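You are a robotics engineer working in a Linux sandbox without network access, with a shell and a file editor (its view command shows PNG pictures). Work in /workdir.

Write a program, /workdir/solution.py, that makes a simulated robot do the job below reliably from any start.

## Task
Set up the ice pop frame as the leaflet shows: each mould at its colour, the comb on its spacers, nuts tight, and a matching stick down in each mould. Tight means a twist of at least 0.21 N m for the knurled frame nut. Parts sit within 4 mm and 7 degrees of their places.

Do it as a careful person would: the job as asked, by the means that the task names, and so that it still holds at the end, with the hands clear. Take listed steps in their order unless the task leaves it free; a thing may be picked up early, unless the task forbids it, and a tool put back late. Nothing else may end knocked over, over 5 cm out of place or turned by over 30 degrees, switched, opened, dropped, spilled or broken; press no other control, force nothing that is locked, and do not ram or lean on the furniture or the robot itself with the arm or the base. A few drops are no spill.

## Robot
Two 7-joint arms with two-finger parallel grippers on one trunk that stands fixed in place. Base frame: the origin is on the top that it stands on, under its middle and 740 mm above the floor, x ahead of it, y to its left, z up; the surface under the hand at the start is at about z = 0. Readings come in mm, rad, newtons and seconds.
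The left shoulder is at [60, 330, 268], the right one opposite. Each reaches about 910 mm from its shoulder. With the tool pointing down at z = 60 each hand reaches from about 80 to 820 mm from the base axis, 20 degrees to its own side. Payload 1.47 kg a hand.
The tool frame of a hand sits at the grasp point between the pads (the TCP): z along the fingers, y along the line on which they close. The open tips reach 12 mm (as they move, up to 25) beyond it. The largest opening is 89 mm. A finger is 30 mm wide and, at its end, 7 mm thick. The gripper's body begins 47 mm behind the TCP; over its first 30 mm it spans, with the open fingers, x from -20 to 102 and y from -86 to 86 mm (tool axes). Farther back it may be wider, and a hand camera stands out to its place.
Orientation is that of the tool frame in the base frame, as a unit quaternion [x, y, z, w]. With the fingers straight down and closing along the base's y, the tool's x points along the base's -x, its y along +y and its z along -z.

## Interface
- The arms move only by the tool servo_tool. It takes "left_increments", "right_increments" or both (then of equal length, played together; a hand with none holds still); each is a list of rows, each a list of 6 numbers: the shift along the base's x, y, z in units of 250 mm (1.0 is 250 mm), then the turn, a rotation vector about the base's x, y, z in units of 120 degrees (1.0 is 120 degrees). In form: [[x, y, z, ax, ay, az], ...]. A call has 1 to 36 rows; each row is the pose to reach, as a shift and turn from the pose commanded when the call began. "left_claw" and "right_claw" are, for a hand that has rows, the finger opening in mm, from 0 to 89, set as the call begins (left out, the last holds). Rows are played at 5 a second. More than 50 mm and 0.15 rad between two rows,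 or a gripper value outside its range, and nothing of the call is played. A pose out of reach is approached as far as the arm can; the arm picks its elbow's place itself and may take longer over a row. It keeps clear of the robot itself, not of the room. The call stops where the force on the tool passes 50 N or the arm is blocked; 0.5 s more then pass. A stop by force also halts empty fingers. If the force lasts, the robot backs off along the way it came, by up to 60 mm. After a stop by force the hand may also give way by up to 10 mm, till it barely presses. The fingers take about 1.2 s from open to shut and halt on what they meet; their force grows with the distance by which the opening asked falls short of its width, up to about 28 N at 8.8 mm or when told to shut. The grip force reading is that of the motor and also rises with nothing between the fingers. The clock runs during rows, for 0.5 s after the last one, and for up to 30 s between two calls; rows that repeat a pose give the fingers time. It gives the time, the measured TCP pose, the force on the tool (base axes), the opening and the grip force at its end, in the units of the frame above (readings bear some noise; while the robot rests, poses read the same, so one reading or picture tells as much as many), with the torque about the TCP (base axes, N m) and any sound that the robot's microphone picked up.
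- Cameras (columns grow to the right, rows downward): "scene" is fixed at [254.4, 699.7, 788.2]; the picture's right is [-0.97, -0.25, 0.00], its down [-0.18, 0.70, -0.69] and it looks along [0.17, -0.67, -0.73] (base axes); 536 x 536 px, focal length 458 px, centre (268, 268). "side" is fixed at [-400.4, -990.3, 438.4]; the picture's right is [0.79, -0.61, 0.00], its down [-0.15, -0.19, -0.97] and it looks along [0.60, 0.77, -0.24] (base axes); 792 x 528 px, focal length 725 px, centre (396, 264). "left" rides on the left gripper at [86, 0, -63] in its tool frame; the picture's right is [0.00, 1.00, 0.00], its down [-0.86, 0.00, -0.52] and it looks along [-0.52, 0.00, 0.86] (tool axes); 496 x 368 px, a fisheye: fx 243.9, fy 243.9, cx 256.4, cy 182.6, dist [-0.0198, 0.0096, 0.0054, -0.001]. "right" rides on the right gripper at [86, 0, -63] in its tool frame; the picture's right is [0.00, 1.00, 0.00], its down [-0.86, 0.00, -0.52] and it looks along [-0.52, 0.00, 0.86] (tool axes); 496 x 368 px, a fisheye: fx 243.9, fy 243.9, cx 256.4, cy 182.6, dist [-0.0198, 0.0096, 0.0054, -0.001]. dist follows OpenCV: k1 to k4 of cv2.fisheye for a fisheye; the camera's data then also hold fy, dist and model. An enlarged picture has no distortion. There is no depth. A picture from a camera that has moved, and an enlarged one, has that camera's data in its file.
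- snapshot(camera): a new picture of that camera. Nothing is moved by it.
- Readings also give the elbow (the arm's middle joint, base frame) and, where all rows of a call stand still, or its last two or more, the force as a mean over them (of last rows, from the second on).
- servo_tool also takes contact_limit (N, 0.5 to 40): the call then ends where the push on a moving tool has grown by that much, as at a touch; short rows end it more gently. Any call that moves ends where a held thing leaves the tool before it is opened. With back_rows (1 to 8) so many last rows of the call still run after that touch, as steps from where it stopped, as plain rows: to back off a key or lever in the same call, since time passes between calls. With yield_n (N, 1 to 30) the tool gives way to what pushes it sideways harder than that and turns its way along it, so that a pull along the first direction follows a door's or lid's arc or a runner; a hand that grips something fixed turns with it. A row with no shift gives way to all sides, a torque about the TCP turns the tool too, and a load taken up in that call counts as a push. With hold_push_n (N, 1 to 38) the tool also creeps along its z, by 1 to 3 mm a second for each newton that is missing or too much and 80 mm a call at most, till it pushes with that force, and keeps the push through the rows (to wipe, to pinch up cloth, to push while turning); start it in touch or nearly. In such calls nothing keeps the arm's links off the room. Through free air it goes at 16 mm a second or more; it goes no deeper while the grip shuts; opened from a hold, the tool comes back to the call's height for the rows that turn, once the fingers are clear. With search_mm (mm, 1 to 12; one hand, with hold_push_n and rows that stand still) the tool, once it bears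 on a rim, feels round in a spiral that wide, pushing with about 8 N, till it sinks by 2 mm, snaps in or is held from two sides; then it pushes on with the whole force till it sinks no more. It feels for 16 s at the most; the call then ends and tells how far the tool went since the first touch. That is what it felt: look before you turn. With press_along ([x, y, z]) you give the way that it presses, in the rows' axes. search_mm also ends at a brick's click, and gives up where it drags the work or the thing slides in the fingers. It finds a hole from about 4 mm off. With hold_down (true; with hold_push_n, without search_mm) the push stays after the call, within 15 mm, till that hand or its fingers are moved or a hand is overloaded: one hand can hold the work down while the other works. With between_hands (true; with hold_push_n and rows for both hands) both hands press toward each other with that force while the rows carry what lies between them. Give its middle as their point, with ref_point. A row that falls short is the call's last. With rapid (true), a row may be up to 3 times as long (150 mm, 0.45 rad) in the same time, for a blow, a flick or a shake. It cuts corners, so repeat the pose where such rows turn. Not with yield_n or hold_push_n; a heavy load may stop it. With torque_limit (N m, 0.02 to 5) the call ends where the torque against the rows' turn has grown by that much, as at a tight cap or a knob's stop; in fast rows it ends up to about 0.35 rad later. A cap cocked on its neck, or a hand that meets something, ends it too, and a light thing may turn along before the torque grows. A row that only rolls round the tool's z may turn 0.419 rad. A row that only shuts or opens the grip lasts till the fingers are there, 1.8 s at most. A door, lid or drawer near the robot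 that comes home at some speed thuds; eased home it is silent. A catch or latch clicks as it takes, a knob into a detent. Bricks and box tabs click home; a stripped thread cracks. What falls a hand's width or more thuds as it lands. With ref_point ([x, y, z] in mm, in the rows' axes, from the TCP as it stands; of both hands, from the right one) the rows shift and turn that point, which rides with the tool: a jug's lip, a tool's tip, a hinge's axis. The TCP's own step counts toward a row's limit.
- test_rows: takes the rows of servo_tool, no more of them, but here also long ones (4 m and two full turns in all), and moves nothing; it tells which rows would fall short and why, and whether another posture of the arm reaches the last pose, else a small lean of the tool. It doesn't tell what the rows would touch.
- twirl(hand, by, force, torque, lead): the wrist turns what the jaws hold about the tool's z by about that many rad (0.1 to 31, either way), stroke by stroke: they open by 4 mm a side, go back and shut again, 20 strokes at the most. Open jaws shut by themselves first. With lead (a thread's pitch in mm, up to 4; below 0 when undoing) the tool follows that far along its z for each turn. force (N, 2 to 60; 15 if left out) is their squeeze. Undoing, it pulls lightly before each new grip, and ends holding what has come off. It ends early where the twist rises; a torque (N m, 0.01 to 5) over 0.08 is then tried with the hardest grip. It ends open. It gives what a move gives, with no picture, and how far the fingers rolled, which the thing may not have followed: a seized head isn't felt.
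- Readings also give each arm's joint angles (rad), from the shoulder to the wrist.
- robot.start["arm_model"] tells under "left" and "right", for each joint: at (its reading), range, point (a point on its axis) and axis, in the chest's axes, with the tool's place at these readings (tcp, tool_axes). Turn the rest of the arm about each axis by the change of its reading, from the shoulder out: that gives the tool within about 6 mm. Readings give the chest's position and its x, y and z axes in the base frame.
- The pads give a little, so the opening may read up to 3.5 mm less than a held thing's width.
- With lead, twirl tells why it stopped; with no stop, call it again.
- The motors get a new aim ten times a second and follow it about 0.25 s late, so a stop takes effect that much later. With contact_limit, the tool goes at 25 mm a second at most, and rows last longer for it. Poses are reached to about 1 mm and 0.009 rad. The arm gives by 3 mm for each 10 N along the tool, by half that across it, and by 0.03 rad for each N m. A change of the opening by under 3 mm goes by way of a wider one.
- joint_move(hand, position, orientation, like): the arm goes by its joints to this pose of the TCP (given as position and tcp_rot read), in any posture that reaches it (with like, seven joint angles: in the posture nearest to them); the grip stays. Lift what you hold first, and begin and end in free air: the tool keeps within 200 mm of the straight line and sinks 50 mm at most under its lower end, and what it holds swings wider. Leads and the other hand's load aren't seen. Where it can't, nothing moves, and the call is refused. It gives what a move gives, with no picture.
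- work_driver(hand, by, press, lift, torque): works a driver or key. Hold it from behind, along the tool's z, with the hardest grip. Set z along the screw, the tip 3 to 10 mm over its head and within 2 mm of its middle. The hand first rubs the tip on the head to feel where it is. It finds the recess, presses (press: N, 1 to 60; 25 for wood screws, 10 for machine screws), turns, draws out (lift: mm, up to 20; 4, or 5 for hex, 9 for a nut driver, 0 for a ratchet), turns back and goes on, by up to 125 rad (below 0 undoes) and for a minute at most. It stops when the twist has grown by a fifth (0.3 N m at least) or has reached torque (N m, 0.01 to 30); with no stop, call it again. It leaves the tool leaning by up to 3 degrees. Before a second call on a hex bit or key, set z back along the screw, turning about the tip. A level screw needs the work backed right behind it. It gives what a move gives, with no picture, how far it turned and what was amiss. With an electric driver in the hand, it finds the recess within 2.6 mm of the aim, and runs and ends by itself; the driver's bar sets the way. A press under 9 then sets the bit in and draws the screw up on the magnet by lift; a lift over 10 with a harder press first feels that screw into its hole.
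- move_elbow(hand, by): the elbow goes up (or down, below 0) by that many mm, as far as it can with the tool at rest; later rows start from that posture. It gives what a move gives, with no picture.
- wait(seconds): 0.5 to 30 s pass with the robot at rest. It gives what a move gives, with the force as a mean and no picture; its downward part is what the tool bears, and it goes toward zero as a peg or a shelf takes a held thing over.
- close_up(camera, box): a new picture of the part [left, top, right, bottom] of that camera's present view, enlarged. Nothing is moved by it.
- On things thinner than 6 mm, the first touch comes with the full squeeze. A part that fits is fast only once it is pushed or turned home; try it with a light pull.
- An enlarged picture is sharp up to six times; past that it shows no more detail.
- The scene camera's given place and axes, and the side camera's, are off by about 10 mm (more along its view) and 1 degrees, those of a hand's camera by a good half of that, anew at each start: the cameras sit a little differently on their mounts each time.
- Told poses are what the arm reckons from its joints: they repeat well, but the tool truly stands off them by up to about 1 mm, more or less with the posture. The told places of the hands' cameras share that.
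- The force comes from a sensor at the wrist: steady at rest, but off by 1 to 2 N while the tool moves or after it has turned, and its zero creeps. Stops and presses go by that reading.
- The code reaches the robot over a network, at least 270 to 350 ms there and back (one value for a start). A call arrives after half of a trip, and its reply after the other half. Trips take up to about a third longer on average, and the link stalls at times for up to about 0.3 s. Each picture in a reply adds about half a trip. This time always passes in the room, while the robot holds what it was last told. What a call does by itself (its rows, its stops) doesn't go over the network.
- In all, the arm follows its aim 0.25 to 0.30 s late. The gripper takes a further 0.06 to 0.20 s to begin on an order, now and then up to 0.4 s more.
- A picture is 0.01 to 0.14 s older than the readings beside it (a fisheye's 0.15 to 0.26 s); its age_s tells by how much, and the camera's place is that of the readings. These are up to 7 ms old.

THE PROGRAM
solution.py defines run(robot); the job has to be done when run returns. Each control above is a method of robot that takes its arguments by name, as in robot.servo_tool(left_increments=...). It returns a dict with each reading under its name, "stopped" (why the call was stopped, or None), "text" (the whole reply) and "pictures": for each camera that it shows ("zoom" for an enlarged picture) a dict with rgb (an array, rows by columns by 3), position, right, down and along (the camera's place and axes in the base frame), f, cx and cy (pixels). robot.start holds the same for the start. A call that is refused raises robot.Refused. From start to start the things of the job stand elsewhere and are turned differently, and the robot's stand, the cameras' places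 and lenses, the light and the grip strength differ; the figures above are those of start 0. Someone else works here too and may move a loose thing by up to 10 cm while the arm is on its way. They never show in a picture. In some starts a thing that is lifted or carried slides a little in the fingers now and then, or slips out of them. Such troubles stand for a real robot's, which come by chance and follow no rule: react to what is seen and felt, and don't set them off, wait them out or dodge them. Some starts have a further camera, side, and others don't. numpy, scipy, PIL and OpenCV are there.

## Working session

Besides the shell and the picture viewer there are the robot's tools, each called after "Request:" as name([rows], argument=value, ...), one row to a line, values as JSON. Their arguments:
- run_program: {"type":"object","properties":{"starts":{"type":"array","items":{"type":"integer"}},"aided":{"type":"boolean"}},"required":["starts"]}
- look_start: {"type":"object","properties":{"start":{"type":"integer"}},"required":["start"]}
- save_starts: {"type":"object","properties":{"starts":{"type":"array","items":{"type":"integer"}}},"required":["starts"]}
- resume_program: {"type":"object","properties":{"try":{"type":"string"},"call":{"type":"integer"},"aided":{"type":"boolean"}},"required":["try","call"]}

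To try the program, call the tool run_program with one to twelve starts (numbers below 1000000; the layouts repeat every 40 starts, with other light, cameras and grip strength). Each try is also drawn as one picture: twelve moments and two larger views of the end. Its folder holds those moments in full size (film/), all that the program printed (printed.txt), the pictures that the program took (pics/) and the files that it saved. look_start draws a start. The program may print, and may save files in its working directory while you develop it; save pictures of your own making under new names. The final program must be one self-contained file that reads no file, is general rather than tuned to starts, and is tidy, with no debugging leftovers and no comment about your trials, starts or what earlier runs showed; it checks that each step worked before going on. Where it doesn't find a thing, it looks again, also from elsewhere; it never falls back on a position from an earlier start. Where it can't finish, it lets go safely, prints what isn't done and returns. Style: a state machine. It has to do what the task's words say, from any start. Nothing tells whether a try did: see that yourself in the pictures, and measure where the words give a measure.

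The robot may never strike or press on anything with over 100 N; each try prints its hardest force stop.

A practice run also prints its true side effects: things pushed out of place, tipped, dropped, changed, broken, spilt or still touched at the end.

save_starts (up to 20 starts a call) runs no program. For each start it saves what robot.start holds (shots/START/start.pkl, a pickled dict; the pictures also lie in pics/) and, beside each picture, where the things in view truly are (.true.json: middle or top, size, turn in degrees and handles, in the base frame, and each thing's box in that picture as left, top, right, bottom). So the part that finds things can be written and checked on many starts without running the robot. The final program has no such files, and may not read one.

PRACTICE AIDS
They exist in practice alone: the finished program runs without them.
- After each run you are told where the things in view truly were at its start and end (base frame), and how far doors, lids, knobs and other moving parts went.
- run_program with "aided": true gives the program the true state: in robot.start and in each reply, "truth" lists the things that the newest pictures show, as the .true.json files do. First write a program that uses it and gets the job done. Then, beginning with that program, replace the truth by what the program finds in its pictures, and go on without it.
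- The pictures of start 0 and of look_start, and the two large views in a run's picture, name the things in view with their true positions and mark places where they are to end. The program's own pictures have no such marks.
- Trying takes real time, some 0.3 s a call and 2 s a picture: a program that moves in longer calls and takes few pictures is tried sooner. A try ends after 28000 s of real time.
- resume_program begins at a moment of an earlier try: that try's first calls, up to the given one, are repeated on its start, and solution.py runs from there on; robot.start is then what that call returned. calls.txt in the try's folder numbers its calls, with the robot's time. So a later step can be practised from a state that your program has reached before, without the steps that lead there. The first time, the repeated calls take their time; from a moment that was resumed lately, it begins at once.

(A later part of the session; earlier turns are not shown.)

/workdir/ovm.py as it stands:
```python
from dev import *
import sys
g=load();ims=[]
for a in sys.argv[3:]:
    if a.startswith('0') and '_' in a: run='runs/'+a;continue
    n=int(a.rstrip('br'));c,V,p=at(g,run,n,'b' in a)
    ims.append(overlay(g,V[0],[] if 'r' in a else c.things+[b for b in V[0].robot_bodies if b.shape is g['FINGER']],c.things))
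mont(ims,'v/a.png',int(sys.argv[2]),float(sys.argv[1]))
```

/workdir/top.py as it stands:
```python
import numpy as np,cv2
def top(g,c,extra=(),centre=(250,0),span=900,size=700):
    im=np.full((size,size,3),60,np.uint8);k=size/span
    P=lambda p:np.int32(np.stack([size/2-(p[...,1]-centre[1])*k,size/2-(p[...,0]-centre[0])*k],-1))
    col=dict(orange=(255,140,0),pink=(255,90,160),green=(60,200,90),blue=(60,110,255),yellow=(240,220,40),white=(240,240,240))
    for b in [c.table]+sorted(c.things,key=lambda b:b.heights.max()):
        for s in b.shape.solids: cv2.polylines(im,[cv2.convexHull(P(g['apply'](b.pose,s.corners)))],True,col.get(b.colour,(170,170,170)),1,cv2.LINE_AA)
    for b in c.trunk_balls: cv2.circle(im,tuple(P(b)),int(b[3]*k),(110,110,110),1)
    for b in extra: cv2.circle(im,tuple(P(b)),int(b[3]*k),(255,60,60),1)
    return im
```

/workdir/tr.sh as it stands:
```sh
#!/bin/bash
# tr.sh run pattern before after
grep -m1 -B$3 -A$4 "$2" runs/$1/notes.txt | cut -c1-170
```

```bash
cd /workdir && ./tr.sh 044_start359 "TROUBLE" 12 8 | cut -c1-220 | tail -120
```

```text
246   497     refit yellow nut [-0.1 -0.1 0.0|-0.0 -0.0 -0.0] 0.84
246   497 == yellow nut (364.8 -397.6 117.4|-0.0 0.0 -101.8) right w28/42 p0 r0 cost 0.9 -> yellow nut at +170 mm cpu 0.3
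252   508     refit yellow nut [0.1 0.5 0.0|0.0 0.0 -0.0] 0.86
253   512   grip 42.0 [ 0.4 -0.1  0. ]
254   585 stopped twirl the twist at the wrist rose to the torque asked for
254   585   tighten [0.0 0.5 3.5|-0.0 -0.0 -0.0] [-0.1 -0.3 -0.5] [ 0.06 -0.02  0.  ]
257   588     frame True [0.3 0.4 -0.6|0.0 0.0 -0.1] 0.97 233
257   588     refit yellow nut [0.2 -0.3 0.0|0.0 0.0 -0.0] 0.85
257   588 == yellow nut (105.9 40.8 0.0|-0.0 0.0 -70.1) left w28/42 p0 r0 cost 3.4 -> yellow nut at -170 mm cpu 0.4
262   596     refit yellow nut [-0.6 -0.3 0.0|-0.0 0.0 -0.0] 0.78
264   601   grip 27.6 [-0.1  0.   0.1]
268   606 stopped servo_tool stopped in row 10 (left hand): the held thing left the tool; the commanded pose is now the measured one
269   609 TROUBLE travel the yellow nut slipped out of the fingers
269   609 TROUBLE carry the yellow nut slipped out of the fingers
281   627     frame True [-0.2 0.1 0.5|0.0 -0.0 0.0] 0.93 1094
281   627   recover cpu 1.5
281   627 == yellow nut (50.2 -180.9 0.0|0.0 0.0 147.4) right w28/42 p-20 r0 cost 6.6 -> yellow nut at -170 mm cpu 2.5
288   641     refit yellow nut [0.0 -1.2 0.0|-0.0 0.0 0.0] 0.48
288   641 TROUBLE approach the yellow nut isn't where it was
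301   660     frame True [-0.7 -0.5 0.1|-0.0 -0.0 -0.2] 0.81 194
301   660   recover cpu 1.1
```

```bash
cd /workdir && cat src/j_job.py
```

```text
# ---------------------------------------------------------------- the job

SEATINGS = {MOULDS: (10.0, PLATE_TOP), SPACERS: (PLATE_TOP, STUD_TOP), COMBS: (102.0, STUD_TOP),
            NUTS: (121.5, STUD_TOP), STICKS: (38.0, 114.0)}
LOOSE = {MOULDS: 8, SPACERS: 5, COMBS: 4, NUTS: 3.5, STICKS: 3}
THREAD_PITCH, THREAD_RUN = 1.25, 7.5
TWIST = 0.36
PATIENCE = 25
AWKWARD = 70


class Seat:
    """A place in the frame for one part. The part's foot enters it at the mouth and ends at the height."""

    def __init__(self, cell, kind, colour, x):
        self.cell, self.kind, self.colour, self.x = cell, kind, colour, x
        self.height, mouth = SEATINGS[kind]
        self.depth = mouth - self.height
        self.run_down, self.tight = 0.0, False

    def __str__(self):
        return f"{self.colour} {self.kind.name} at {self.x:+.0f} mm"

    @property
    def part(self):
        return next((part for part in self.cell.riders if part.seat is self), None)

    @property
    def done(self):
        return self.part is not None and (self.tight or self.kind is not NUTS)

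    @property
    def pose(self):
        base = self.cell.frame.pose
        for part in self.cell.riders:
            if part.kind is COMBS and self.kind is STICKS:
                base = part.pose @ shift(-Z * part.seat.height)
        return base @ shift([self.x, 0, self.height])

    def poses(self, step=15):
        step = step if self.kind.is_round else 360 if self.kind is COMBS else 180
        return [self.pose @ turn(Z * yaw * DEG) for yaw in range(0, 360, step)]

    def goals(self):
        """Poses to let a part go at, each with a cost. A stick may slide the last bit, if the hand needs the room."""
        slides = (0, SLIDE, 2 * SLIDE) if self.kind is STICKS else (0,)
        return [(slide, shift(Z * slide) @ pose) for slide in slides for pose in self.poses()]

    def nearest(self, pose):
        return max(self.poses(1), key=lambda seated: seated[:3, 0] @ pose[:3, 0])

    def holds(self, part):
        """Whether this part sits here. A nut does so anywhere on its thread."""
        if (part.kind, part.colour) != (self.kind, self.colour):
            return False
        off = part.bulk - apply(self.pose, part.kind.middle)
        if self.kind is NUTS:
            off[2] -= np.clip(off[2], -THREAD_RUN, 2)
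        askew = turn_between(part.pose, self.nearest(part.pose)) * [1, 1, 0.5]
        return norm(off) < 3.5 and norm(askew) < 6 * DEG

    def take(self, part):
        part.pose = shift(-Z * self.run_down) @ self.nearest(part.pose)
        part.seat, part.at_rest = self, True


class Slit(Seat):
    """The place in the holder where a stick stands, and to which it goes back."""

    pose = None

    def __init__(self, stick):
        super().__init__(None, STICKS, stick.colour, 0)
        self.pose, self.depth = stick.pose, BLADE_TOP

    def take(self, part):
        part.pose, part.at_rest = self.pose, True


def seats_for(cell, labels):
    """All seats, in the leaflet's order."""
    seats = []
    for kind, colour, count in PARTS:
        places = [x for x, label in zip(SLOTS, labels) if label == colour] or (STUDS if count == 2 else [0.0])
        seats += [Seat(cell, kind, colour, x) for x in places]
    return seats


def next_transfer(cell, parts, seats, shunned):
    """The best move toward filling these seats: straight in, by way of the table, or first of a part in the way."""
    on_frame = [part for part in parts if Space([cell.frame]).gap(part.balls(), floor=False) < 25 < part.bulk[2] - 50]
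    pairs = min((list(zip(parts, order)) for order in itertools.permutations(seats)),
                key=lambda pairs: sum(norm(part.middle - seat.pose[:3, 3]) ** 2 - 1e7 * (part.seat is seat)
                                      for part, seat in pairs))
    pairs = [(part, seat) for part, seat in pairs if part in on_frame] or pairs
    planners = [(GripPlanner(cell, part, shunned), seat) for part, seat in pairs]
    direct = cheapest(planner.plan_into(seat) for planner, seat in planners)
    if direct and direct.cost < AWKWARD:
        return direct
    planners = [(planner, seat) for planner, seat in planners if not planner.part.seat]
    aside = cheapest(planner.plan_aside(seat) for planner, seat in planners
                     if not (direct and planner.part.set_aside))
    if plan := cheapest([direct, aside]) or cheapest(planner.plan_room() for planner, _ in planners):
        return plan
    for part, _ in pairs:
        cell.things.remove(part)
    raise Trouble(f"the {parts[0]} can't be gripped as it seems to lie")


class Job:
    """The state machine. Each state is a method that does one step, checks it, and returns the next state."""

    def __init__(self, robot):
        self.cell = Cell(robot)
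        self.lookout = Lookout(self.cell)
        self.shunned = []
        self.transfer = None
        self.most_done = self.tries = 0

    def run(self):
        state = self.survey
        while state:
            try:
                state = state()
            except Trouble as trouble:
                print(f"Trouble in '{state.__name__}': {trouble}")
                self.tries += 1
                state = self.recover if self.tries < PATIENCE else self.give_up
            except Exception as error:
                print(f"Error in '{state.__name__}': {error!r}")
                state = state != self.give_up and self.give_up

    def survey(self):
        self.cell.seats = seats_for(self.cell, self.lookout.survey())
        return self.choose

    def choose(self):
        """Plans the next transfer for the first step of the leaflet that isn't done."""
        cell = self.cell
        self.transfer = None
        for seat, part in itertools.product(cell.seats, cell.parts()):
            if not seat.part and not part.seat and seat.holds(part):
                seat.take(part)
        seats = [seat for seat in cell.seats if not seat.done]
        done = len(cell.seats) - len(seats)
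        self.tries, self.most_done = (0, done) if done > self.most_done else (self.tries + 1, self.most_done)
        if self.tries >= PATIENCE:
            return self.give_up
        if not seats:
            return self.inspect
        kind, colour = seats[0].kind, seats[0].colour
        seats = [seat for seat in seats if seat.kind is kind and seat.colour == colour]
        parts = [part for part in cell.parts(kind, colour) if not part.seat or part.seat in seats]
        if not parts:
            raise Trouble(f"no {colour} {kind.name} is in sight")
        for part in parts:
            if not part.at_rest and not part.studied:
                self.lookout.study(part)
                return self.choose
        self.transfer = next_transfer(cell, parts, seats, self.shunned)
        return self.approach

    def approach(self):
        """Takes the open hand over the part, and looks whether it is still there."""
        plan, cell = self.transfer, self.cell
        arm, part, grip, pick = plan.arm, plan.part, plan.grip, plan.pick
        over = grip.backed_off(pick)
        try:
            arm.travel(over, grip.opening, between(over, pick), [grip.backed_off(plan.goal @ grip.in_part)])
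        except NoWay:
            self.shunned.append((arm, pick))
            return self.choose
        view = arm.picture_of(part)
        if part.refit([view], cell.things, span=10) < SEEN or self.lookout.doubts([view], part):
            raise Trouble(f"the {part} isn't where it was")
        self.lookout.check_around(view, part.bulk)
        moved = norm((plan.pick - pick)[:3, 3]) > 5 or norm(turn_between(pick, plan.pick)) > 0.12
        if moved or GripPlanner(cell, part, []).tightness(arm, grip, plan.pick) == np.inf:
            return self.choose
        return self.grip

    def grip(self):
        plan = self.transfer
        arm, part, grip = plan.arm, plan.part, plan.grip
        last = [plan.pick @ shift(-Z * back) for back in (7, 3, 0)]
        first = plan.pick @ shift(Z * (8 - grip.standoff))
        arm.play([first] + between(first, last[0]) + last[1:], contact_limit=5)
        if norm((arm.pose - plan.pick)[:3, 3]) > 3:
            raise Trouble(f"the fingers met something on the way to the {part}")
        if isinstance(grip, Hook):
            return self.drag
        if part.seat and part.kind is NUTS:
            return self.tighten
        arm.grip_to(0)
        if not -4 < arm.opening - grip.width < 3:
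            raise Trouble(f"the {part} isn't between the fingers")
        arm.load, arm.load_in_tool, part.seat = part, inverse(grip.in_part), None
        return self.lift

    def lift(self):
        plan, arm = self.transfer, self.transfer.arm
        if not arm.lift_clear():
            arm.load = None
            raise Trouble(f"the {plan.part} is caught")
        return self.rake if plan.errand else self.redirect if plan.failures else self.carry

    def rake(self):
        """Sweeps a part out of its corner with the held stick. Where it has got to is found out later."""
        plan, arm = self.transfer, self.transfer.arm
        errand, plan.errand = plan.errand, None
        part, rake, start = errand.part, errand.grip, errand.pick
        way = (errand.goal - part.pose)[:3, 3]
        end = shift(way + rake.SLACK * unit(way)) @ start
        self.shunned.append((arm, start))
        arm.travel(rake.backed_off(start), onward=between(rake.backed_off(start), start) + between(start, end))
        part.at_rest = part.studied = False
        if not arm.play(between(arm.aim, start, 6), contact_limit=4):
            arm.play(between(arm.aim, end, 6) + [shift(way) @ start], contact_limit=4)
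        arm.move(between(arm.aim, rake.backed_off(arm.aim), 20))
        return self.carry

    def redirect(self):
        """After a failure with the part still in hand, finds the frame anew and tries again, or sets the part aside."""
        plan, arm, cell = self.transfer, self.transfer.arm, self.cell
        goal, views = None, []
        if plan.seat and plan.failures < 3:
            self.lookout.look(apply(cell.frame.pose, [[x, 0, PLATE_TOP] for x in SLOTS]), 330, views, [arm], (0, 20))
            self.lookout.follow_frame(views)
            planner = GripPlanner(cell, plan.part, self.shunned)
            goal = planner.best_goal(arm, plan.grip, arm.pose, plan.seat.goals(), plan.seat.depth + HOVER)[1]
        if goal is None:
            plan.seat, goal = None, GripPlanner(cell, plan.part, self.shunned).place_aside(arm, plan.grip)
        plan.goal = goal
        return self.carry

    def carry(self):
        plan, arm = self.transfer, self.transfer.arm
        above = shift(Z * (plan.depth + HOVER if plan.seat else 30)) @ plan.place
        arm.travel(above, onward=between(above, plan.place))
        return self.aim

    def drag(self):
        plan, arm = self.transfer, self.transfer.arm
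        if arm.play(between(arm.aim, shift((plan.goal - plan.part.pose)[:3, 3]) @ arm.aim, 5.5), contact_limit=12):
            raise Trouble(f"the {plan.part} caught on something")
        arm.aim = arm.pose
        return self.release

    def aim(self):
        """Finds, from one place, how the part sits in the fingers and where its seat is."""
        plan, arm = self.transfer, self.transfer.arm
        wide = arm.picture_of(plan.part)
        close = arm.picture(plan.part.middle, min(2.6 * plan.part.shape.radius + 25, 130))
        seen = self.lookout.fit_load(arm, [close, wide], roll=0.3 + abs(plan.grip.roll) / 3)
        if plan.seat:
            if not seen:
                raise Trouble(f"the {plan.part} isn't seen in the fingers")
            if not self.lookout.fit_frame([wide], ends_hidden=plan.part.kind is COMBS):
                raise Trouble("the frame isn't where it was")
            plan.goal = shift(Z * plan.early) @ plan.seat.nearest(plan.goal)
        return self.lower

    def lower(self):
        """Lowers the part onto its goal, slowly where it enters the seat and where it comes to rest."""
        plan, arm, depth = self.transfer, self.transfer.arm, self.transfer.depth
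        heights = np.r_[np.arange(depth + 4, depth - 6, -2.0), np.arange(depth - 9, 3, -5.0), 1.5]
        heights = [height for height in heights if 1 < height < plan.short + 1] + [-0.5]
        poses = [shift(Z * height) @ plan.place for height in heights]
        arm.play(between(arm.aim, poses[0]) + poses[1:], contact_limit=7)
        return self.feel if plan.seat and plan.short > LOOSE[plan.part.kind] else self.release

    def feel(self):
        """Where the part has stopped short of its seat, presses it lightly, and then feels round for the way in."""
        plan, arm, short = self.transfer, self.transfer.arm, self.transfer.short
        for search in ({}, {"search_mm": 4}, {"search_mm": 7}):
            arm.play([arm.aim] * 7, hold_push_n=8, press_along=[0, 0, -1], **search)
            arm.aim = arm.pose
            if plan.short < max(short - 3, LOOSE[plan.part.kind]):
                plan.goal = shift(-Z * plan.short) @ plan.part.pose
                return self.lower
        raise Trouble(f"the {plan.part} doesn't go into its seat")

    def tighten(self):
        """Runs a nut down by some turns. It is tight if it takes the full twist at the end of its thread."""
        plan, arm, seat = self.transfer, self.transfer.arm, self.transfer.seat
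        reply = self.cell.call("twirl", hand=arm.hand, by=11 * STROKE, lead=THREAD_PITCH, torque=TWIST)
        seat.run_down = min(THREAD_RUN, seat.run_down + THREAD_PITCH * reply["fingers rolled"] / (2 * np.pi))
        seat.tight = "rose to the torque" in (reply["stopped"] or "")
        if seat.tight and seat.run_down < THREAD_RUN - 3:
            print(f"The {seat} binds, and is turned back.")
            turns = seat.run_down / THREAD_PITCH + 1
            seat.run_down, seat.tight = 0.0, False
            self.cell.call("twirl", hand=arm.hand, by=-2 * np.pi * turns, lead=-THREAD_PITCH, torque=2 * TWIST)
        arm.aim = arm.pose
        plan.goal = shift(-Z * seat.run_down) @ seat.nearest(plan.goal)
        return self.release

    def release(self):
        plan, arm = self.transfer, self.transfer.arm
        arm.load = None
        arm.grip_to(plan.grip.opening)
        if stopped := arm.play(between(arm.aim, plan.grip.backed_off(arm.aim), 20)):
            raise Trouble(stopped)
        return self.check

    def check(self):
        """Looks whether the part stays where it was put."""
        plan, part, things = self.transfer, self.transfer.part, self.cell.things
        part.pose = shift(-Z * plan.early) @ plan.goal
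        part.at_rest, part.set_aside = True, plan.seat is None
        if plan.early:
            self.lookout.study(part)
            return self.choose
        view = plan.arm.picture_of(part)
        if plan.seat:
            self.lookout.fit_frame([view])
            plan.seat.take(part)
        if part.refit([view], things, span=4) < SEEN or (plan.seat and not plan.seat.holds(part)):
            raise Trouble(f"the {part} isn't where it was put")
        if plan.seat:
            plan.seat.take(part)
            fit([view], [part.freedom()], things, (3, 2))
        return self.choose

    def recover(self):
        """Sets down what is still held, or else frees the hand and looks anew where the trouble was."""
        plan, cell = self.transfer, self.cell
        if not cell.seats:
            return self.survey
        if not plan:
            self.lookout.rescan(cell.frame.middle)
            return self.choose
        arm, part = plan.arm, plan.part
        self.shunned.append((arm, plan.place if arm.load else plan.pick))
        cell.call("wait", seconds=1.5)
        if arm.load and arm.is_gripping and not part.seat:
            plan.failures += 1
            return self.lift
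        arm.load = part.seat = self.transfer = None
        cell.things.remove(part)
        arm.back_out()
        self.lookout.rescan(part.bulk)
        return self.choose

    def inspect(self):
        """Looks over the finished frame from both sides, which also leaves the hands clear of it."""
        cell, views = self.cell, []
        for _ in range(3):
            self.lookout.look(apply(cell.frame.pose, [[x, 0, 110] for x in SLOTS]), 290, views, pitches=(0, -20))
        self.lookout.follow_frame(views)
        amiss = [part for part in cell.riders if self.lookout.doubts(views, part)]
        for part in amiss:
            cell.things.remove(part)
        if amiss:
            raise Trouble(f"the {amiss[0]} isn't in its seat")
        print("The frame is set up.")

    def give_up(self):
        """Lowers what is held until it rests on something, lets go, and tells what is left to do."""
        for arm in self.cell.arms:
            with contextlib.suppress(Trouble):
                if arm.load:
                    arm.play(between(arm.aim, shift(-Z * arm.load.heights.min()) @ arm.aim), contact_limit=4)
            arm.load = None
            with contextlib.suppress(Trouble):
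                arm.back_out()
        print("Not done:", ", ".join(str(seat) for seat in self.cell.seats if not seat.done) or "the whole job")


def run(robot):
    Job(robot).run()
```

```bash
cd /workdir && cat tr.sh; f=$(ls runs/044_start359/notes.txt runs/044_start359/*/notes.txt 2>/dev/null | head -1); awk '$1>=257' $f | cut -c1-200; cat runs/044_start359/printed.txt | tail -20; grep close_up runs/044_start359/calls.txt | tail -30 | cut -c1-120
```

```text
#!/bin/bash
# tr.sh run pattern before after
grep -m1 -B$3 -A$4 "$2" runs/$1/notes.txt | cut -c1-170
257   588     frame True [0.3 0.4 -0.6|0.0 0.0 -0.1] 0.97 233
257   588     refit yellow nut [0.2 -0.3 0.0|0.0 0.0 -0.0] 0.85
257   588 == yellow nut (105.9 40.8 0.0|-0.0 0.0 -70.1) left w28/42 p0 r0 cost 3.4 -> yellow nut at -170 mm cpu 0.4
262   596     refit yellow nut [-0.6 -0.3 0.0|-0.0 0.0 -0.0] 0.78
264   601   grip 27.6 [-0.1  0.   0.1]
268   606 stopped servo_tool stopped in row 10 (left hand): the held thing left the tool; the commanded pose is now the measured one
269   609 TROUBLE travel the yellow nut slipped out of the fingers
269   609 TROUBLE carry the yellow nut slipped out of the fingers
281   627     frame True [-0.2 0.1 0.5|0.0 -0.0 0.0] 0.93 1094
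281   627   recover cpu 1.5
281   627 == yellow nut (50.2 -180.9 0.0|0.0 0.0 147.4) right w28/42 p-20 r0 cost 6.6 -> yellow nut at -170 mm cpu 2.5
288   641     refit yellow nut [0.0 -1.2 0.0|-0.0 0.0 0.0] 0.48
288   641 TROUBLE approach the yellow nut isn't where it was
301   660     frame True [-0.7 -0.5 0.1|-0.0 -0.0 -0.2] 0.81 194
301   660   recover cpu 1.1
301   660 == yellow nut (60.6 -175.8 13.6|151.0 90.0 0.0) right w28/42 p70 r0 cost 43.0 -> yellow nut at -170 mm cpu 1.3
305   666     refit yellow nut [-0.6 -0.2 0.0|0.0 -0.0 1.4] 0.92
307   672   grip 24.7 [-0.4 -1.3  3.9]
311   678 stopped servo_tool stopped in row 9 (right hand): the held thing left the tool; the commanded pose is now the measured one
312   680 TROUBLE travel the yellow nut slipped out of the fingers
312   680 TROUBLE carry the yellow nut slipped out of the fingers
323   696     frame True [0.3 0.5 -0.0|-0.0 0.0 0.2] 0.75 281
323   696   recover cpu 1.1
323   696 TROUBLE choose the yellow nut can't be gripped as it seems to lie
332   737     frame True [0.5 -0.1 0.1|0.0 0.0 0.0] 0.97 1312
332   737   recover cpu 1.3
332   737 TROUBLE choose the yellow nut can't be gripped as it seems to lie
340   776     frame True [-0.1 -0.2 -0.1|0.0 0.0 -0.1] 0.96 1291
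340   776   recover cpu 1.3
340   776 TROUBLE choose the yellow nut can't be gripped as it seems to lie
348   815     frame True [-0.1 0.0 0.1|0.0 0.0 0.1] 0.96 1311
348   815   recover cpu 1.3
348   815 TROUBLE choose the yellow nut can't be gripped as it seems to lie
356   854     frame True [0.1 -0.0 -0.1|0.0 0.0 -0.1] 0.96 1291
356   854   recover cpu 1.3
356   854 TROUBLE choose the yellow nut can't be gripped as it seems to lie
364   893     frame True [-0.1 0.1 0.0|0.0 0.0 0.1] 0.96 1311
364   893   recover cpu 1.3
364   893 TROUBLE choose the yellow nut can't be gripped as it seems to lie
372   932     frame True [0.0 -0.1 0.0|0.0 0.0 -0.1] 0.96 1289
372   932   recover cpu 1.3
372   932 TROUBLE choose the yellow nut can't be gripped as it seems to lie
380   970     frame True [-0.1 0.0 0.1|0.0 0.0 0.1] 0.97 1312
380   970   recover cpu 1.5
380   970 TROUBLE choose the yellow nut can't be gripped as it seems to lie
388  1010     frame True [0.1 0.2 -0.0|0.0 0.0 -0.1] 0.95 1294
388  1010   recover cpu 1.3
388  1010 TROUBLE choose the yellow nut can't be gripped as it seems to lie
396  1049     frame True [-0.2 -0.2 0.0|0.0 0.0 0.1] 0.96 1313
396  1049   recover cpu 1.3
396  1049 TROUBLE choose the yellow nut can't be gripped as it seems to lie
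396  1049   give_up cpu 0.0
Trouble in 'carry': the yellow nut slipped out of the fingers
Trouble in 'approach': the yellow nut isn't where it was
solution.py:2466: UserWarning: Gimbal lock detected. Setting third angle to zero since it is not possible to uniquely determine all angles.
  try: gen.send((r,time.process_time()-t))
Trouble in 'carry': the yellow nut slipped out of the fingers
Trouble in 'choose': the yellow nut can't be gripped as it seems to lie
Not done: yellow nut at -170 mm, orange stick at -120 mm, orange stick at +24 mm, pink stick at -72 
t 1048.6 calls 396
317 687.1 s close_up
320 691.5 s close_up
323 696.1 s close_up
326 730.0 s close_up
329 733.6 s close_up
332 737.2 s close_up
334 768.8 s close_up
337 772.5 s close_up
340 776.2 s close_up
342 807.7 s close_up
345 811.6 s close_up
348 815.1 s close_up
350 846.9 s close_up
353 850.5 s close_up
356 854.3 s close_up
358 885.9 s close_up
361 889.7 s close_up
364 893.3 s close_up
366 924.8 s close_up
369 928.4 s close_up
372 932.0 s close_up
374 963.6 s close_up
377 967.2 s close_up
380 970.8 s close_up
382 1002.5 s close_up
385 1006.4 s close_up
388 1010.0 s close_up
390 1041.5 s close_up
393 1045.3 s close_up
396 1048.9 s close_up
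```

```bash
cd /workdir && cat src/i_grasp.py
```

```text
# ---------------------------------------------------------------- planning grips

STROKE = 120 * DEG
HOVER, SLIDE = 18.0, 15.0


class Grip:
    """One way to hold a part: the tool's pose in the part's frame, as the fingers close and once they hold it.

    The hand may pitch about the line between its pads, stand aside of that line, or come in with a slight roll.
    """

    def __init__(self, kind, place, width, pitch, depth, play, aside, roll):
        self.width, self.opening = width, min(width + 2 * play, OPEN)
        self.pitch, self.roll = pitch, roll
        self.is_coaxial = pitch == aside == roll == 0 and place[2, 2] > 0.9
        on_line = place @ pointing_down(0, pitch * DEG)
        reach = [aside, 0, depth - tip_reach(width)]
        self.in_part = self.at_pick = on_line @ shift(reach)
        if roll:
            low_tip = [0, np.sign(roll) * (self.opening / 2 + 3.7), tip_reach(width)]
            self.at_pick = self.in_part @ about(low_tip, X * roll * DEG)
        self.standoff = 28 + min(45, depth - ((kind.shape.corners - place[:3, 3]) @ on_line[:3, 2]).min())
        self.cost = (4 * kind.depths.index(depth) + 2 * (width != kind.widths[0]) + 5 * (self.opening < width + 10)
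                     + 6 * (kind is COMBS and pitch != 0) + 8 * (aside != 0) + 0.7 * abs(roll))

    def backed_off(self, pose):
        return pose @ shift(-Z * self.standoff)


class Hook(Grip):
    """The lower corners of two leaning finger tips, set in neighbouring funnels of the comb to draw it to one side."""

    def __init__(self, x, side, lean, camera_up):
        self.width = self.opening = SLOTS[1] - SLOTS[0] - 7.3
        self.pitch, self.roll, self.standoff, self.side = camera_up * lean, 0, 35, side
        self.cost = abs(x) / 8 + abs(lean - 22) / 2
        rise = max(1.5, (4.7 - 11 * np.sin(lean * DEG)) / np.cos(lean * DEG))
        self.in_part = self.at_pick = (shift([x, 2.5 * side, COMB_TOP + rise])
                                       @ pointing_down(-side * camera_up * np.pi / 2, self.pitch * DEG)
                                       @ shift([10.5 * camera_up, 0, 4.5 - tip_reach(self.opening)]))

    def cost_along(self, way):
        return 3 * abs(way[0]) if way[1] * self.side > 0.2 else np.inf


class Rake(Grip):
    """The blade of a stick in a grip, set down behind a part to sweep it one way. It may slant to the side."""

    SLACK = 4.0

    def __init__(self, part, grip, way, slant):
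        self.width = self.opening = grip.width
        self.cost, self.way = 20 + abs(slant) / 10, way @ part.pose[:3, :3]
        back = part.bulk - apply(part.pose, part.shape.points)
        behind = (back[np.abs(back @ np.cross(Z, way)) < 9] @ way).max() + self.SLACK + 1
        stick = flat(*(part.bulk - behind * way)[:2], heading(way), 9) @ turn(X * slant * DEG) @ shift(Z * -5.8)
        self.in_part = self.at_pick = inverse(part.pose) @ stick @ grip.in_part
        self.stick = inverse(grip.in_part)
        self.blade = np.pad(apply(self.stick, STICK.points[::6]), ((0, 0), (0, 1)))

    def backed_off(self, pose):
        return pose @ shift(self.stick[:3, 2] * 70)

    def cost_along(self, way):
        return 0 if way @ self.way > 0.99 else np.inf


HOOKS = [Hook(*hook) for hook in itertools.product((0, -48, 48), (-1, 1), (22, 16, 12, 32), (1, -1))]


def ways_round(part):
    return circle(2, 0, steps=24) @ turn(Z * heading(part.pose[:3, 1]))[:3, :3].T


@functools.cache
def grips_of(kind):
    places = [(flat(0, 0, yaw * DEG, kind.grip_height), width) for yaw, width in kind.widths.items()]
    length = kind.shape.high[2]
    if length < OPEN:
        places += [(shift(Z * length / 2) @ turn(X * side * np.pi / 2), length) for side in (-1, 1)]
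    holds = list(itertools.product(places, range(-180, 180, 10)))
    variants = [(7, 0, 0), (3.5, 0, 0)]
    if kind is MOULDS:
        variants += [(3.5, 0, side * roll) for side in (-1, 1) for roll in (5, 10)]
        at_foot = [(flat(0, 0, yaw * DEG, 22), width - 10) for yaw, width in kind.widths.items()]
        holds += itertools.product(at_foot, [side * pitch for side in (-1, 1) for pitch in range(80, 160, 10)])
    else:
        variants += [(3.5, side * 9, 0) for side in (-1, 1)]
    return [Grip(kind, *place, pitch, depth, *variant)
            for (place, pitch), depth, variant in itertools.product(holds, kind.depths, variants)]


class Transfer:
    """A plan to take a part by a grip and set it down at a goal, which is its seat or a place on the way.

    A borrowed stick first goes on an errand: a transfer in which it rakes another part.
    """

    def __init__(self, arm, part, grip, goal, cost, seat=None):
        self.arm, self.part, self.grip, self.goal, self.cost, self.seat = arm, part, grip, goal, cost, seat
        self.errand, self.failures = None, 0

    @property
    def pick(self):
        return self.part.pose @ self.grip.at_pick

    @property
    def place(self):
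        return self.goal @ inverse(self.arm.load_in_tool)

    @property
    def short(self):
        return self.part.pose[2, 3] - self.goal[2, 3]

    @property
    def depth(self):
        return self.seat.depth - self.early if self.seat else 0.0

    @property
    def early(self):
        """How far above its seat the part is let go, to slide home by itself."""
        return SLIDE * max(0, round((self.goal - self.seat.pose)[2, 3] / SLIDE)) if self.seat else 0.0


def cheapest(plans):
    return min((plan for plan in plans if plan and plan.cost < np.inf), key=lambda plan: plan.cost, default=None)


def lean_cost(down):
    """A cost for a tool whose z has this downward part."""
    lean = np.arccos(np.clip(down, -1, 1))
    return np.where(lean < 75 * DEG, 5 * lean + 5 * lean ** 2, np.inf)


def lean_costs(kind, pose, goal):
    """For each grip of a kind, what it costs to take a part from this pose and what to set it down at that goal."""
    grips = grips_of(kind)
    return (lean_cost(-np.array([grip.at_pick[:3, 2] for grip in grips]) @ pose[2, :3]) + [grip.cost for grip in grips],
            lean_cost(-np.array([grip.in_part[:3, 2] for grip in grips]) @ goal[2, :3]))


class GripPlanner:
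    """Weighs the ways of taking one part and setting it down. Poses at which an arm has failed are shunned."""

    def __init__(self, cell, part, shunned, *left_out):
        self.cell, self.part, self.shunned = cell, part, shunned
        self.space, self.blade_space = cell.space(part, *left_out), cell.space(part, *cell.trunk)
        spins = range(0, 360, 60) if part.kind.is_round and tilt_of(part.pose) > 3 else [0]
        self.rests = [rest @ turn(Z * spin * DEG) for rest in part.kind.rests for spin in spins
                      if part.kind is not STICKS or tilt_of(rest)]
        self.lift = self.space.way_out(part.balls())[2] if part.kind is STICKS and tilt_of(part.pose) < 1 else 0.0
        self.known = {}

    def tightness(self, arm, grip, pose, rise=0.0):
        """A cost for how little room the arm has at this pose, on its way out, and so far above; endless for none."""
        key = arm.hand, grip.opening, rise, np.int32(np.rint(100 * pose)).tobytes()
            self.known[key] = self.weigh(arm, grip, pose, rise)

    def weigh(self, arm, grip, pose, rise):
        balls = hand_balls(grip.opening)
        stages = [(0, balls), (0, hand_balls(grip.width)), (12, balls), (25, balls)]
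        if any(self.space.gap(move_balls(pose @ shift(-Z * back), hand), 5) < 1 for back, hand in stages):
            return np.inf
        if isinstance(grip, Rake) and self.blade_space.gap(move_balls(pose, grip.blade), 5) < 1.5:
            return np.inf
        gap = np.inf
        for place in [shift(Z * 8) @ pose, grip.backed_off(pose)] + [shift(Z * rise) @ pose] * bool(rise):
            joints = arm.linkage.posture(place)
            gap = -np.inf if joints is None else min(gap, arm.gap(self.space, joints, balls))
            if gap < 1:
                return np.inf
        hand = move_balls(pose, balls)
        to_trunk = ball_gaps(hand, self.cell.trunk_balls).min()
        to_other = ball_gaps(hand, arm.other.linkage.column()[-1:]).min()
        failures = sum(20 if norm(turn_between(pose, at)) < 0.3 else 6
                       for other, at in self.shunned if arm is other and norm((pose - at)[:3, 3]) < 25)
        return np.square(max(0, 9 - gap) / 2) + max(0, 40 - to_trunk) / 3 + max(0, 110 - to_other) / 12 + failures

    def best_goal(self, arm, grip, pick, goals, rise=0.0, limit=np.inf):
        """The cheapest of these goals (each a cost and a pose) for a part that is held by this grip."""
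        lean = lean_cost(-goals[0][1][2, :3] @ grip.in_part[:3, 2])
        options = [(cost + lean + 0.4 * arm.effort(goal @ grip.in_part, pick), goal)
                   for cost, goal in goals if cost + lean < limit]
        best = limit, None
        for cost, goal in sorted(options, key=lambda option: option[0]):
            if cost >= best[0]:
                break
            cost += self.tightness(arm, grip, goal @ grip.in_part, rise)
            best = min(best, (cost, goal), key=lambda option: option[0])
        return best

    def plan(self, goals, arms=None, rise=0.0):
        """The cheapest transfer to one of these goals, or None."""
        if not goals:
            return None
        grips = grips_of(self.part.kind)
        now, later = lean_costs(self.part.kind, self.part.pose, goals[0][1])
        later += min(cost for cost, _ in goals)
        best, limit = None, np.inf
        for k, arm in itertools.product(np.argsort(now + later), arms or self.cell.arms):
            if now[k] + later[k] >= limit - 1:
                break
            pick = self.part.pose @ grips[k].at_pick
            cost = now[k] + 0.4 * arm.effort(pick)
            if cost + later[k] < limit:
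                cost += self.tightness(arm, grips[k], pick, self.lift)
            if cost + later[k] < limit:
                rest, goal = self.best_goal(arm, grips[k], pick, goals, rise, limit - cost)
                if goal is not None:
                    limit = cost + rest
                    best = Transfer(arm, self.part, grips[k], goal, limit)
        return best

    def handiest(self, point):
        """The arm that reaches a point best: the nearer one, unless it is hemmed in."""
        return min(self.cell.arms, key=lambda arm: norm(arm.linkage.shoulder - point)
                   - 3 * min(self.space.box_gaps(arm.linkage.shoulder[None], slice(None)).min(), 265))

    def free_places(self, arms, toward, rest):
        """Goals on open parts of the table that these arms reach, on the way toward a point."""
        cell, part = self.cell, self.part
        steps = [np.arange(90 - side / 2, side / 2 - 90, 20.0) for side in TABLE_SIZE]
        points = apply(cell.table.pose, [[x, y, 3] for x, y in itertools.product(*steps)])
        room = np.minimum(self.space.box_gaps(points, slice(-1)).min(0),
                          ball_gaps(np.pad(points, ((0, 0), (0, 1))), self.space.balls) - 40)
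        costs = np.square(np.maximum(0, 85 - room) / 14) + (norm(points - part.middle) + norm(points - toward)) / 130
        for arm in arms:
            costs += np.square(np.maximum(0, np.abs(norm((points - arm.linkage.shoulder)[:, :2]) - 430) - 170) / 25)
        costs[room < 38] = np.inf
        lowest = apply(rest, part.shape.corners)[:, 2].min()
        lying = shift(-apply(rest, part.shape.middle) * [1, 1, 0] - Z * lowest) @ rest
        goals = []
        while costs.min() < np.inf and len(goals) < 140:
            point = points[costs.argmin()]
            poses = [flat(*point[:2], yaw * DEG) @ lying for yaw in range(0, 360, 30)]
            goals += [(costs.min(), pose) for pose in poses
                      if self.space.gap(move_balls(pose, shape_balls(part.shape)), floor=False) > 12]
            costs[norm(points - point) < 90] = np.inf
        return goals

    def with_next_step(self, goals, seat):
        """These goals for a lying part, each with the added cost of taking it from there into its seat."""
        grips, lying, ways = grips_of(self.part.kind), goals[0][1], []
        now, later = lean_costs(self.part.kind, lying, seat.pose)
        for k, arm in itertools.product(np.argsort(now + later)[:np.sum(now + later < np.inf)], self.cell.arms):
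            if len(ways) < 8 and Space([]).gap(move_balls(lying @ grips[k].at_pick, hand_balls(grips[k].width))) > 1:
                cost = now[k] + self.best_goal(arm, grips[k], arm.pose, seat.goals(), seat.depth + HOVER)[0]
                ways += [(cost, arm, grips[k])] * int(cost < np.inf)
        least = min([cost for cost, _, _ in ways], default=0)
        return [(cost + min([45] + [more - least + self.tightness(arm, grip, goal @ grip.at_pick) for more, arm, grip in ways]),
                 goal) for cost, goal in goals]

    def plan_into(self, seat):
        plan = self.plan_twirl() if self.part.seat is seat else self.plan(seat.goals(), rise=seat.depth + HOVER)
        if plan:
            plan.seat = seat
        return plan

    def plan_twirl(self):
        """A grip along a nut's axis with room for the wrist's strokes, or None."""
        part, plans = self.part, []
        for arm, grip in itertools.product(self.cell.arms, grips_of(part.kind)):
            pose = part.pose @ grip.in_part
            joints = arm.linkage.posture(pose @ turn(Z * STROKE / 2)) if grip.is_coaxial and not grip.cost else None
            if joints is not None and abs(joints[6]) < 1.5:
                room = [self.tightness(arm, grip, pose @ turn(Z * angle)) for angle in np.linspace(0, STROKE, 5)]
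                plans.append(Transfer(arm, part, grip, part.pose, max(room) + joints[6] ** 2 + 0.4 * arm.effort(pose)))
        return cheapest(plans)

    def place_aside(self, arm, grip):
        """An open place on the table for a part that is already held; aslant, if the hand can't lay it flat."""
        for rest in self.rests + [turn(axis * 55 * DEG) for axis in (X, -X, Y, -Y)]:
            goals = self.free_places([arm], self.part.middle, rest)
            if goals and (goal := self.best_goal(arm, grip, arm.pose, goals)[1]) is not None:
                return goal
        raise NoWay(f"there is no place to set the {self.part} down")

    def plan_aside(self, seat=None):
        """A transfer to an open place on the table, on the way to a seat, in the best rest that can be reached."""
        toward = seat.pose[:3, 3] if seat else self.part.middle
        for rest in self.rests:
            plans = []
            for arm in self.cell.arms:
                goals = self.free_places({arm, self.handiest(toward)}, toward, rest)
                plans.append(self.plan(self.with_next_step(goals, seat) if goals and seat and tilt_of(rest) else goals, [arm]))
            if any(plans):
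                return cheapest(plans)
        return None

    def plan_room(self):
        """A transfer that makes room to grip the part: it draws the part out, or takes a neighbour away."""
        plans = (GripPlanner(self.cell, other, self.shunned).plan_aside() for other in self.blockers())
        drag = self.plan_drag(HOOKS, self.cell.arms) if self.part.kind is COMBS else self.plan_rake()
        return cheapest([drag, next(filter(None, plans), None)])

    def blockers(self):
        """The loose parts that have to go before this one can be taken; none if that wouldn't help."""
        cell, part = self.cell, self.part
        near = sorted((other for other in cell.parts() if other is not part and not other.seat),
                      key=lambda other: Space([other]).gap(part.balls(), 300, floor=False))
        for count in (1, 2, 4, 8):
            if plan := GripPlanner(cell, part, self.shunned, *near[:count]).plan([(0, part.pose)]):
                hand = np.vstack([move_balls(plan.pick @ shift(-Z * back), hand_balls(plan.grip.opening))
                                  for back in (0, 15, 30)])
                return [other for other in near[:count] if Space([other]).gap(hand, floor=False) < 9]
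        return []

    def drag_goals(self):
        """Places near the part that it can slide to and where a hand has room to grip it, each with a cost."""
        part, goals = self.part, []
        costs = lean_costs(part.kind, part.pose, part.pose)[0]
        grips = [(cost, grip) for cost, grip in zip(costs - costs.min(), grips_of(part.kind))
                 if cost < 14 and grip.opening < grip.width + 10]
        hands = [(cost - 5, move_balls(part.pose @ grip.at_pick, hand_balls(grip.opening)))
                 for cost, grip in grips[::1 + 2 * (len(grips) // 150)]]
        least = min(0, self.space.gap(part.balls(), floor=False) - 1)
        for way in np.pad(ways_round(part), ((0, 0), (0, 1))):
            for far in (12, 18, 24, 32, 42, 54, 70, 90, 120, 150, 180):
                gap = self.space.gap(part.balls() + far * way, floor=False)
                if gap < least:
                    break
                room = max(self.space.gap(hand + far * way, floor=False) - cost / 2 for cost, hand in hands)
                if room > 2:
                    goals.append((far / 10 + max(0, 12 - room) + max(0, 12 - gap), shift(far * way[:3]) @ part.pose))
        return sorted(goals, key=lambda goal: goal[0])

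    def plan_drag(self, holds, arms):
        """A transfer that draws the part by one of these holds along the table to where it can be gripped, or None."""
        part, best, limit = self.part, None, np.inf
        for hold, arm in itertools.product(sorted(holds, key=lambda hold: hold.cost), arms):
            for cost, goal in itertools.takewhile(lambda option: hold.cost + option[0] < limit, self.drag_goals):
                way = (goal - part.pose)[:3, 3]
                cost += hold.cost + hold.cost_along(unit(way) @ part.pose[:3, :3])
                for share, weight in ((0, 1), (1, 1), (1 / 3, 0.2), (2 / 3, 0.2)):
                    if cost < limit:
                        cost += weight * self.tightness(arm, hold, shift(share * way) @ part.pose @ hold.in_part)
                if cost < limit:
                    best, limit = Transfer(arm, part, hold, goal, cost), cost - 1
        return best

    def plan_rake(self):
        """A transfer that borrows a stick, from its holder or else from the frame, to rake the part out, or None."""
        cell, part, plans = self.cell, self.part, []
        lenders = [(GripPlanner(cell, stick, self.shunned), stick.seat or Slit(stick)) for stick in cell.parts(STICKS)
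                   if stick.at_rest and tilt_of(stick.pose) < 0.1 and part.heights.max() < 60]
        for arm, grip in itertools.product(cell.arms, grips_of(STICKS)):
            loans = (Transfer(arm, lender.part, grip, lender.part.pose, 40 * bool(lender.part.seat)
                              + lender.tightness(arm, grip, lender.part.pose @ grip.at_pick, seat.depth + HOVER), seat)
                     for lender, seat in lenders if grip.is_coaxial and grip.cost < 3)
            if loan := cheapest(loans):
                rakes = [Rake(part, grip, way, slant) for way in ways_round(part) for slant in range(-60, 61, 15)]
                loan.errand = self.plan_drag(rakes, [arm])
                loan.cost += loan.errand.cost if loan.errand else np.inf
                plans.append(loan)
        return cheapest(plans)
```

```bash
cd /workdir && cat d45.py | head -60; python3 ovm.py 1 3 044_start359 317 320 323 326 329 332 2>&1 | tail -5
```

```text
# state at call n of a run: try to plan for the first open seat
from dev import *
import sys,time
g=load();globals().update(g)
from top import top
run,n=sys.argv[1],int(sys.argv[2])
c,V,p=at(g,run,n)
c.seats=seats_for(c,labels(sys.argv[3] if len(sys.argv)>3 else run))
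for q in c.parts(): q.seat=None
for s in c.seats:
    for q in c.parts():
        if not s.part and not q.seat and s.holds(q): s.run_down=7.5*(s.kind is NUTS);s.take(q);s.tight=True
seat=next(s for s in c.seats if not s.done);p=next(q for q in c.parts(seat.kind,seat.colour) if not q.seat)
print(seat,p,p.bulk.round(),p.at_rest, apply(inverse(c.frame.pose),[p.bulk,p.pose[:3,3]]).round())
P=GripPlanner(c,p,[])
print('goals',[(round(k),np.int32((gl-p.pose)[:2,3]).tolist()) for k,gl in P.drag_goals][:12])
t=time.time();r=P.plan_rake();print(r and (r.cost,r.part,r.arm.hand),time.time()-t)
cv2.imwrite('v/a.png',top(g,c,(),p.bulk,600,600)[...,::-1])
t=time.time();r=next_transfer(c,[p],[s for s in c.seats if not s.done and s.kind is p.kind and s.colour==p.colour],[])
print(r.cost,r.part,r.arm.hand,r.seat,r.grip.width,r.grip.pitch,show(r.pick),show(r.goal),time.time()-t)
```

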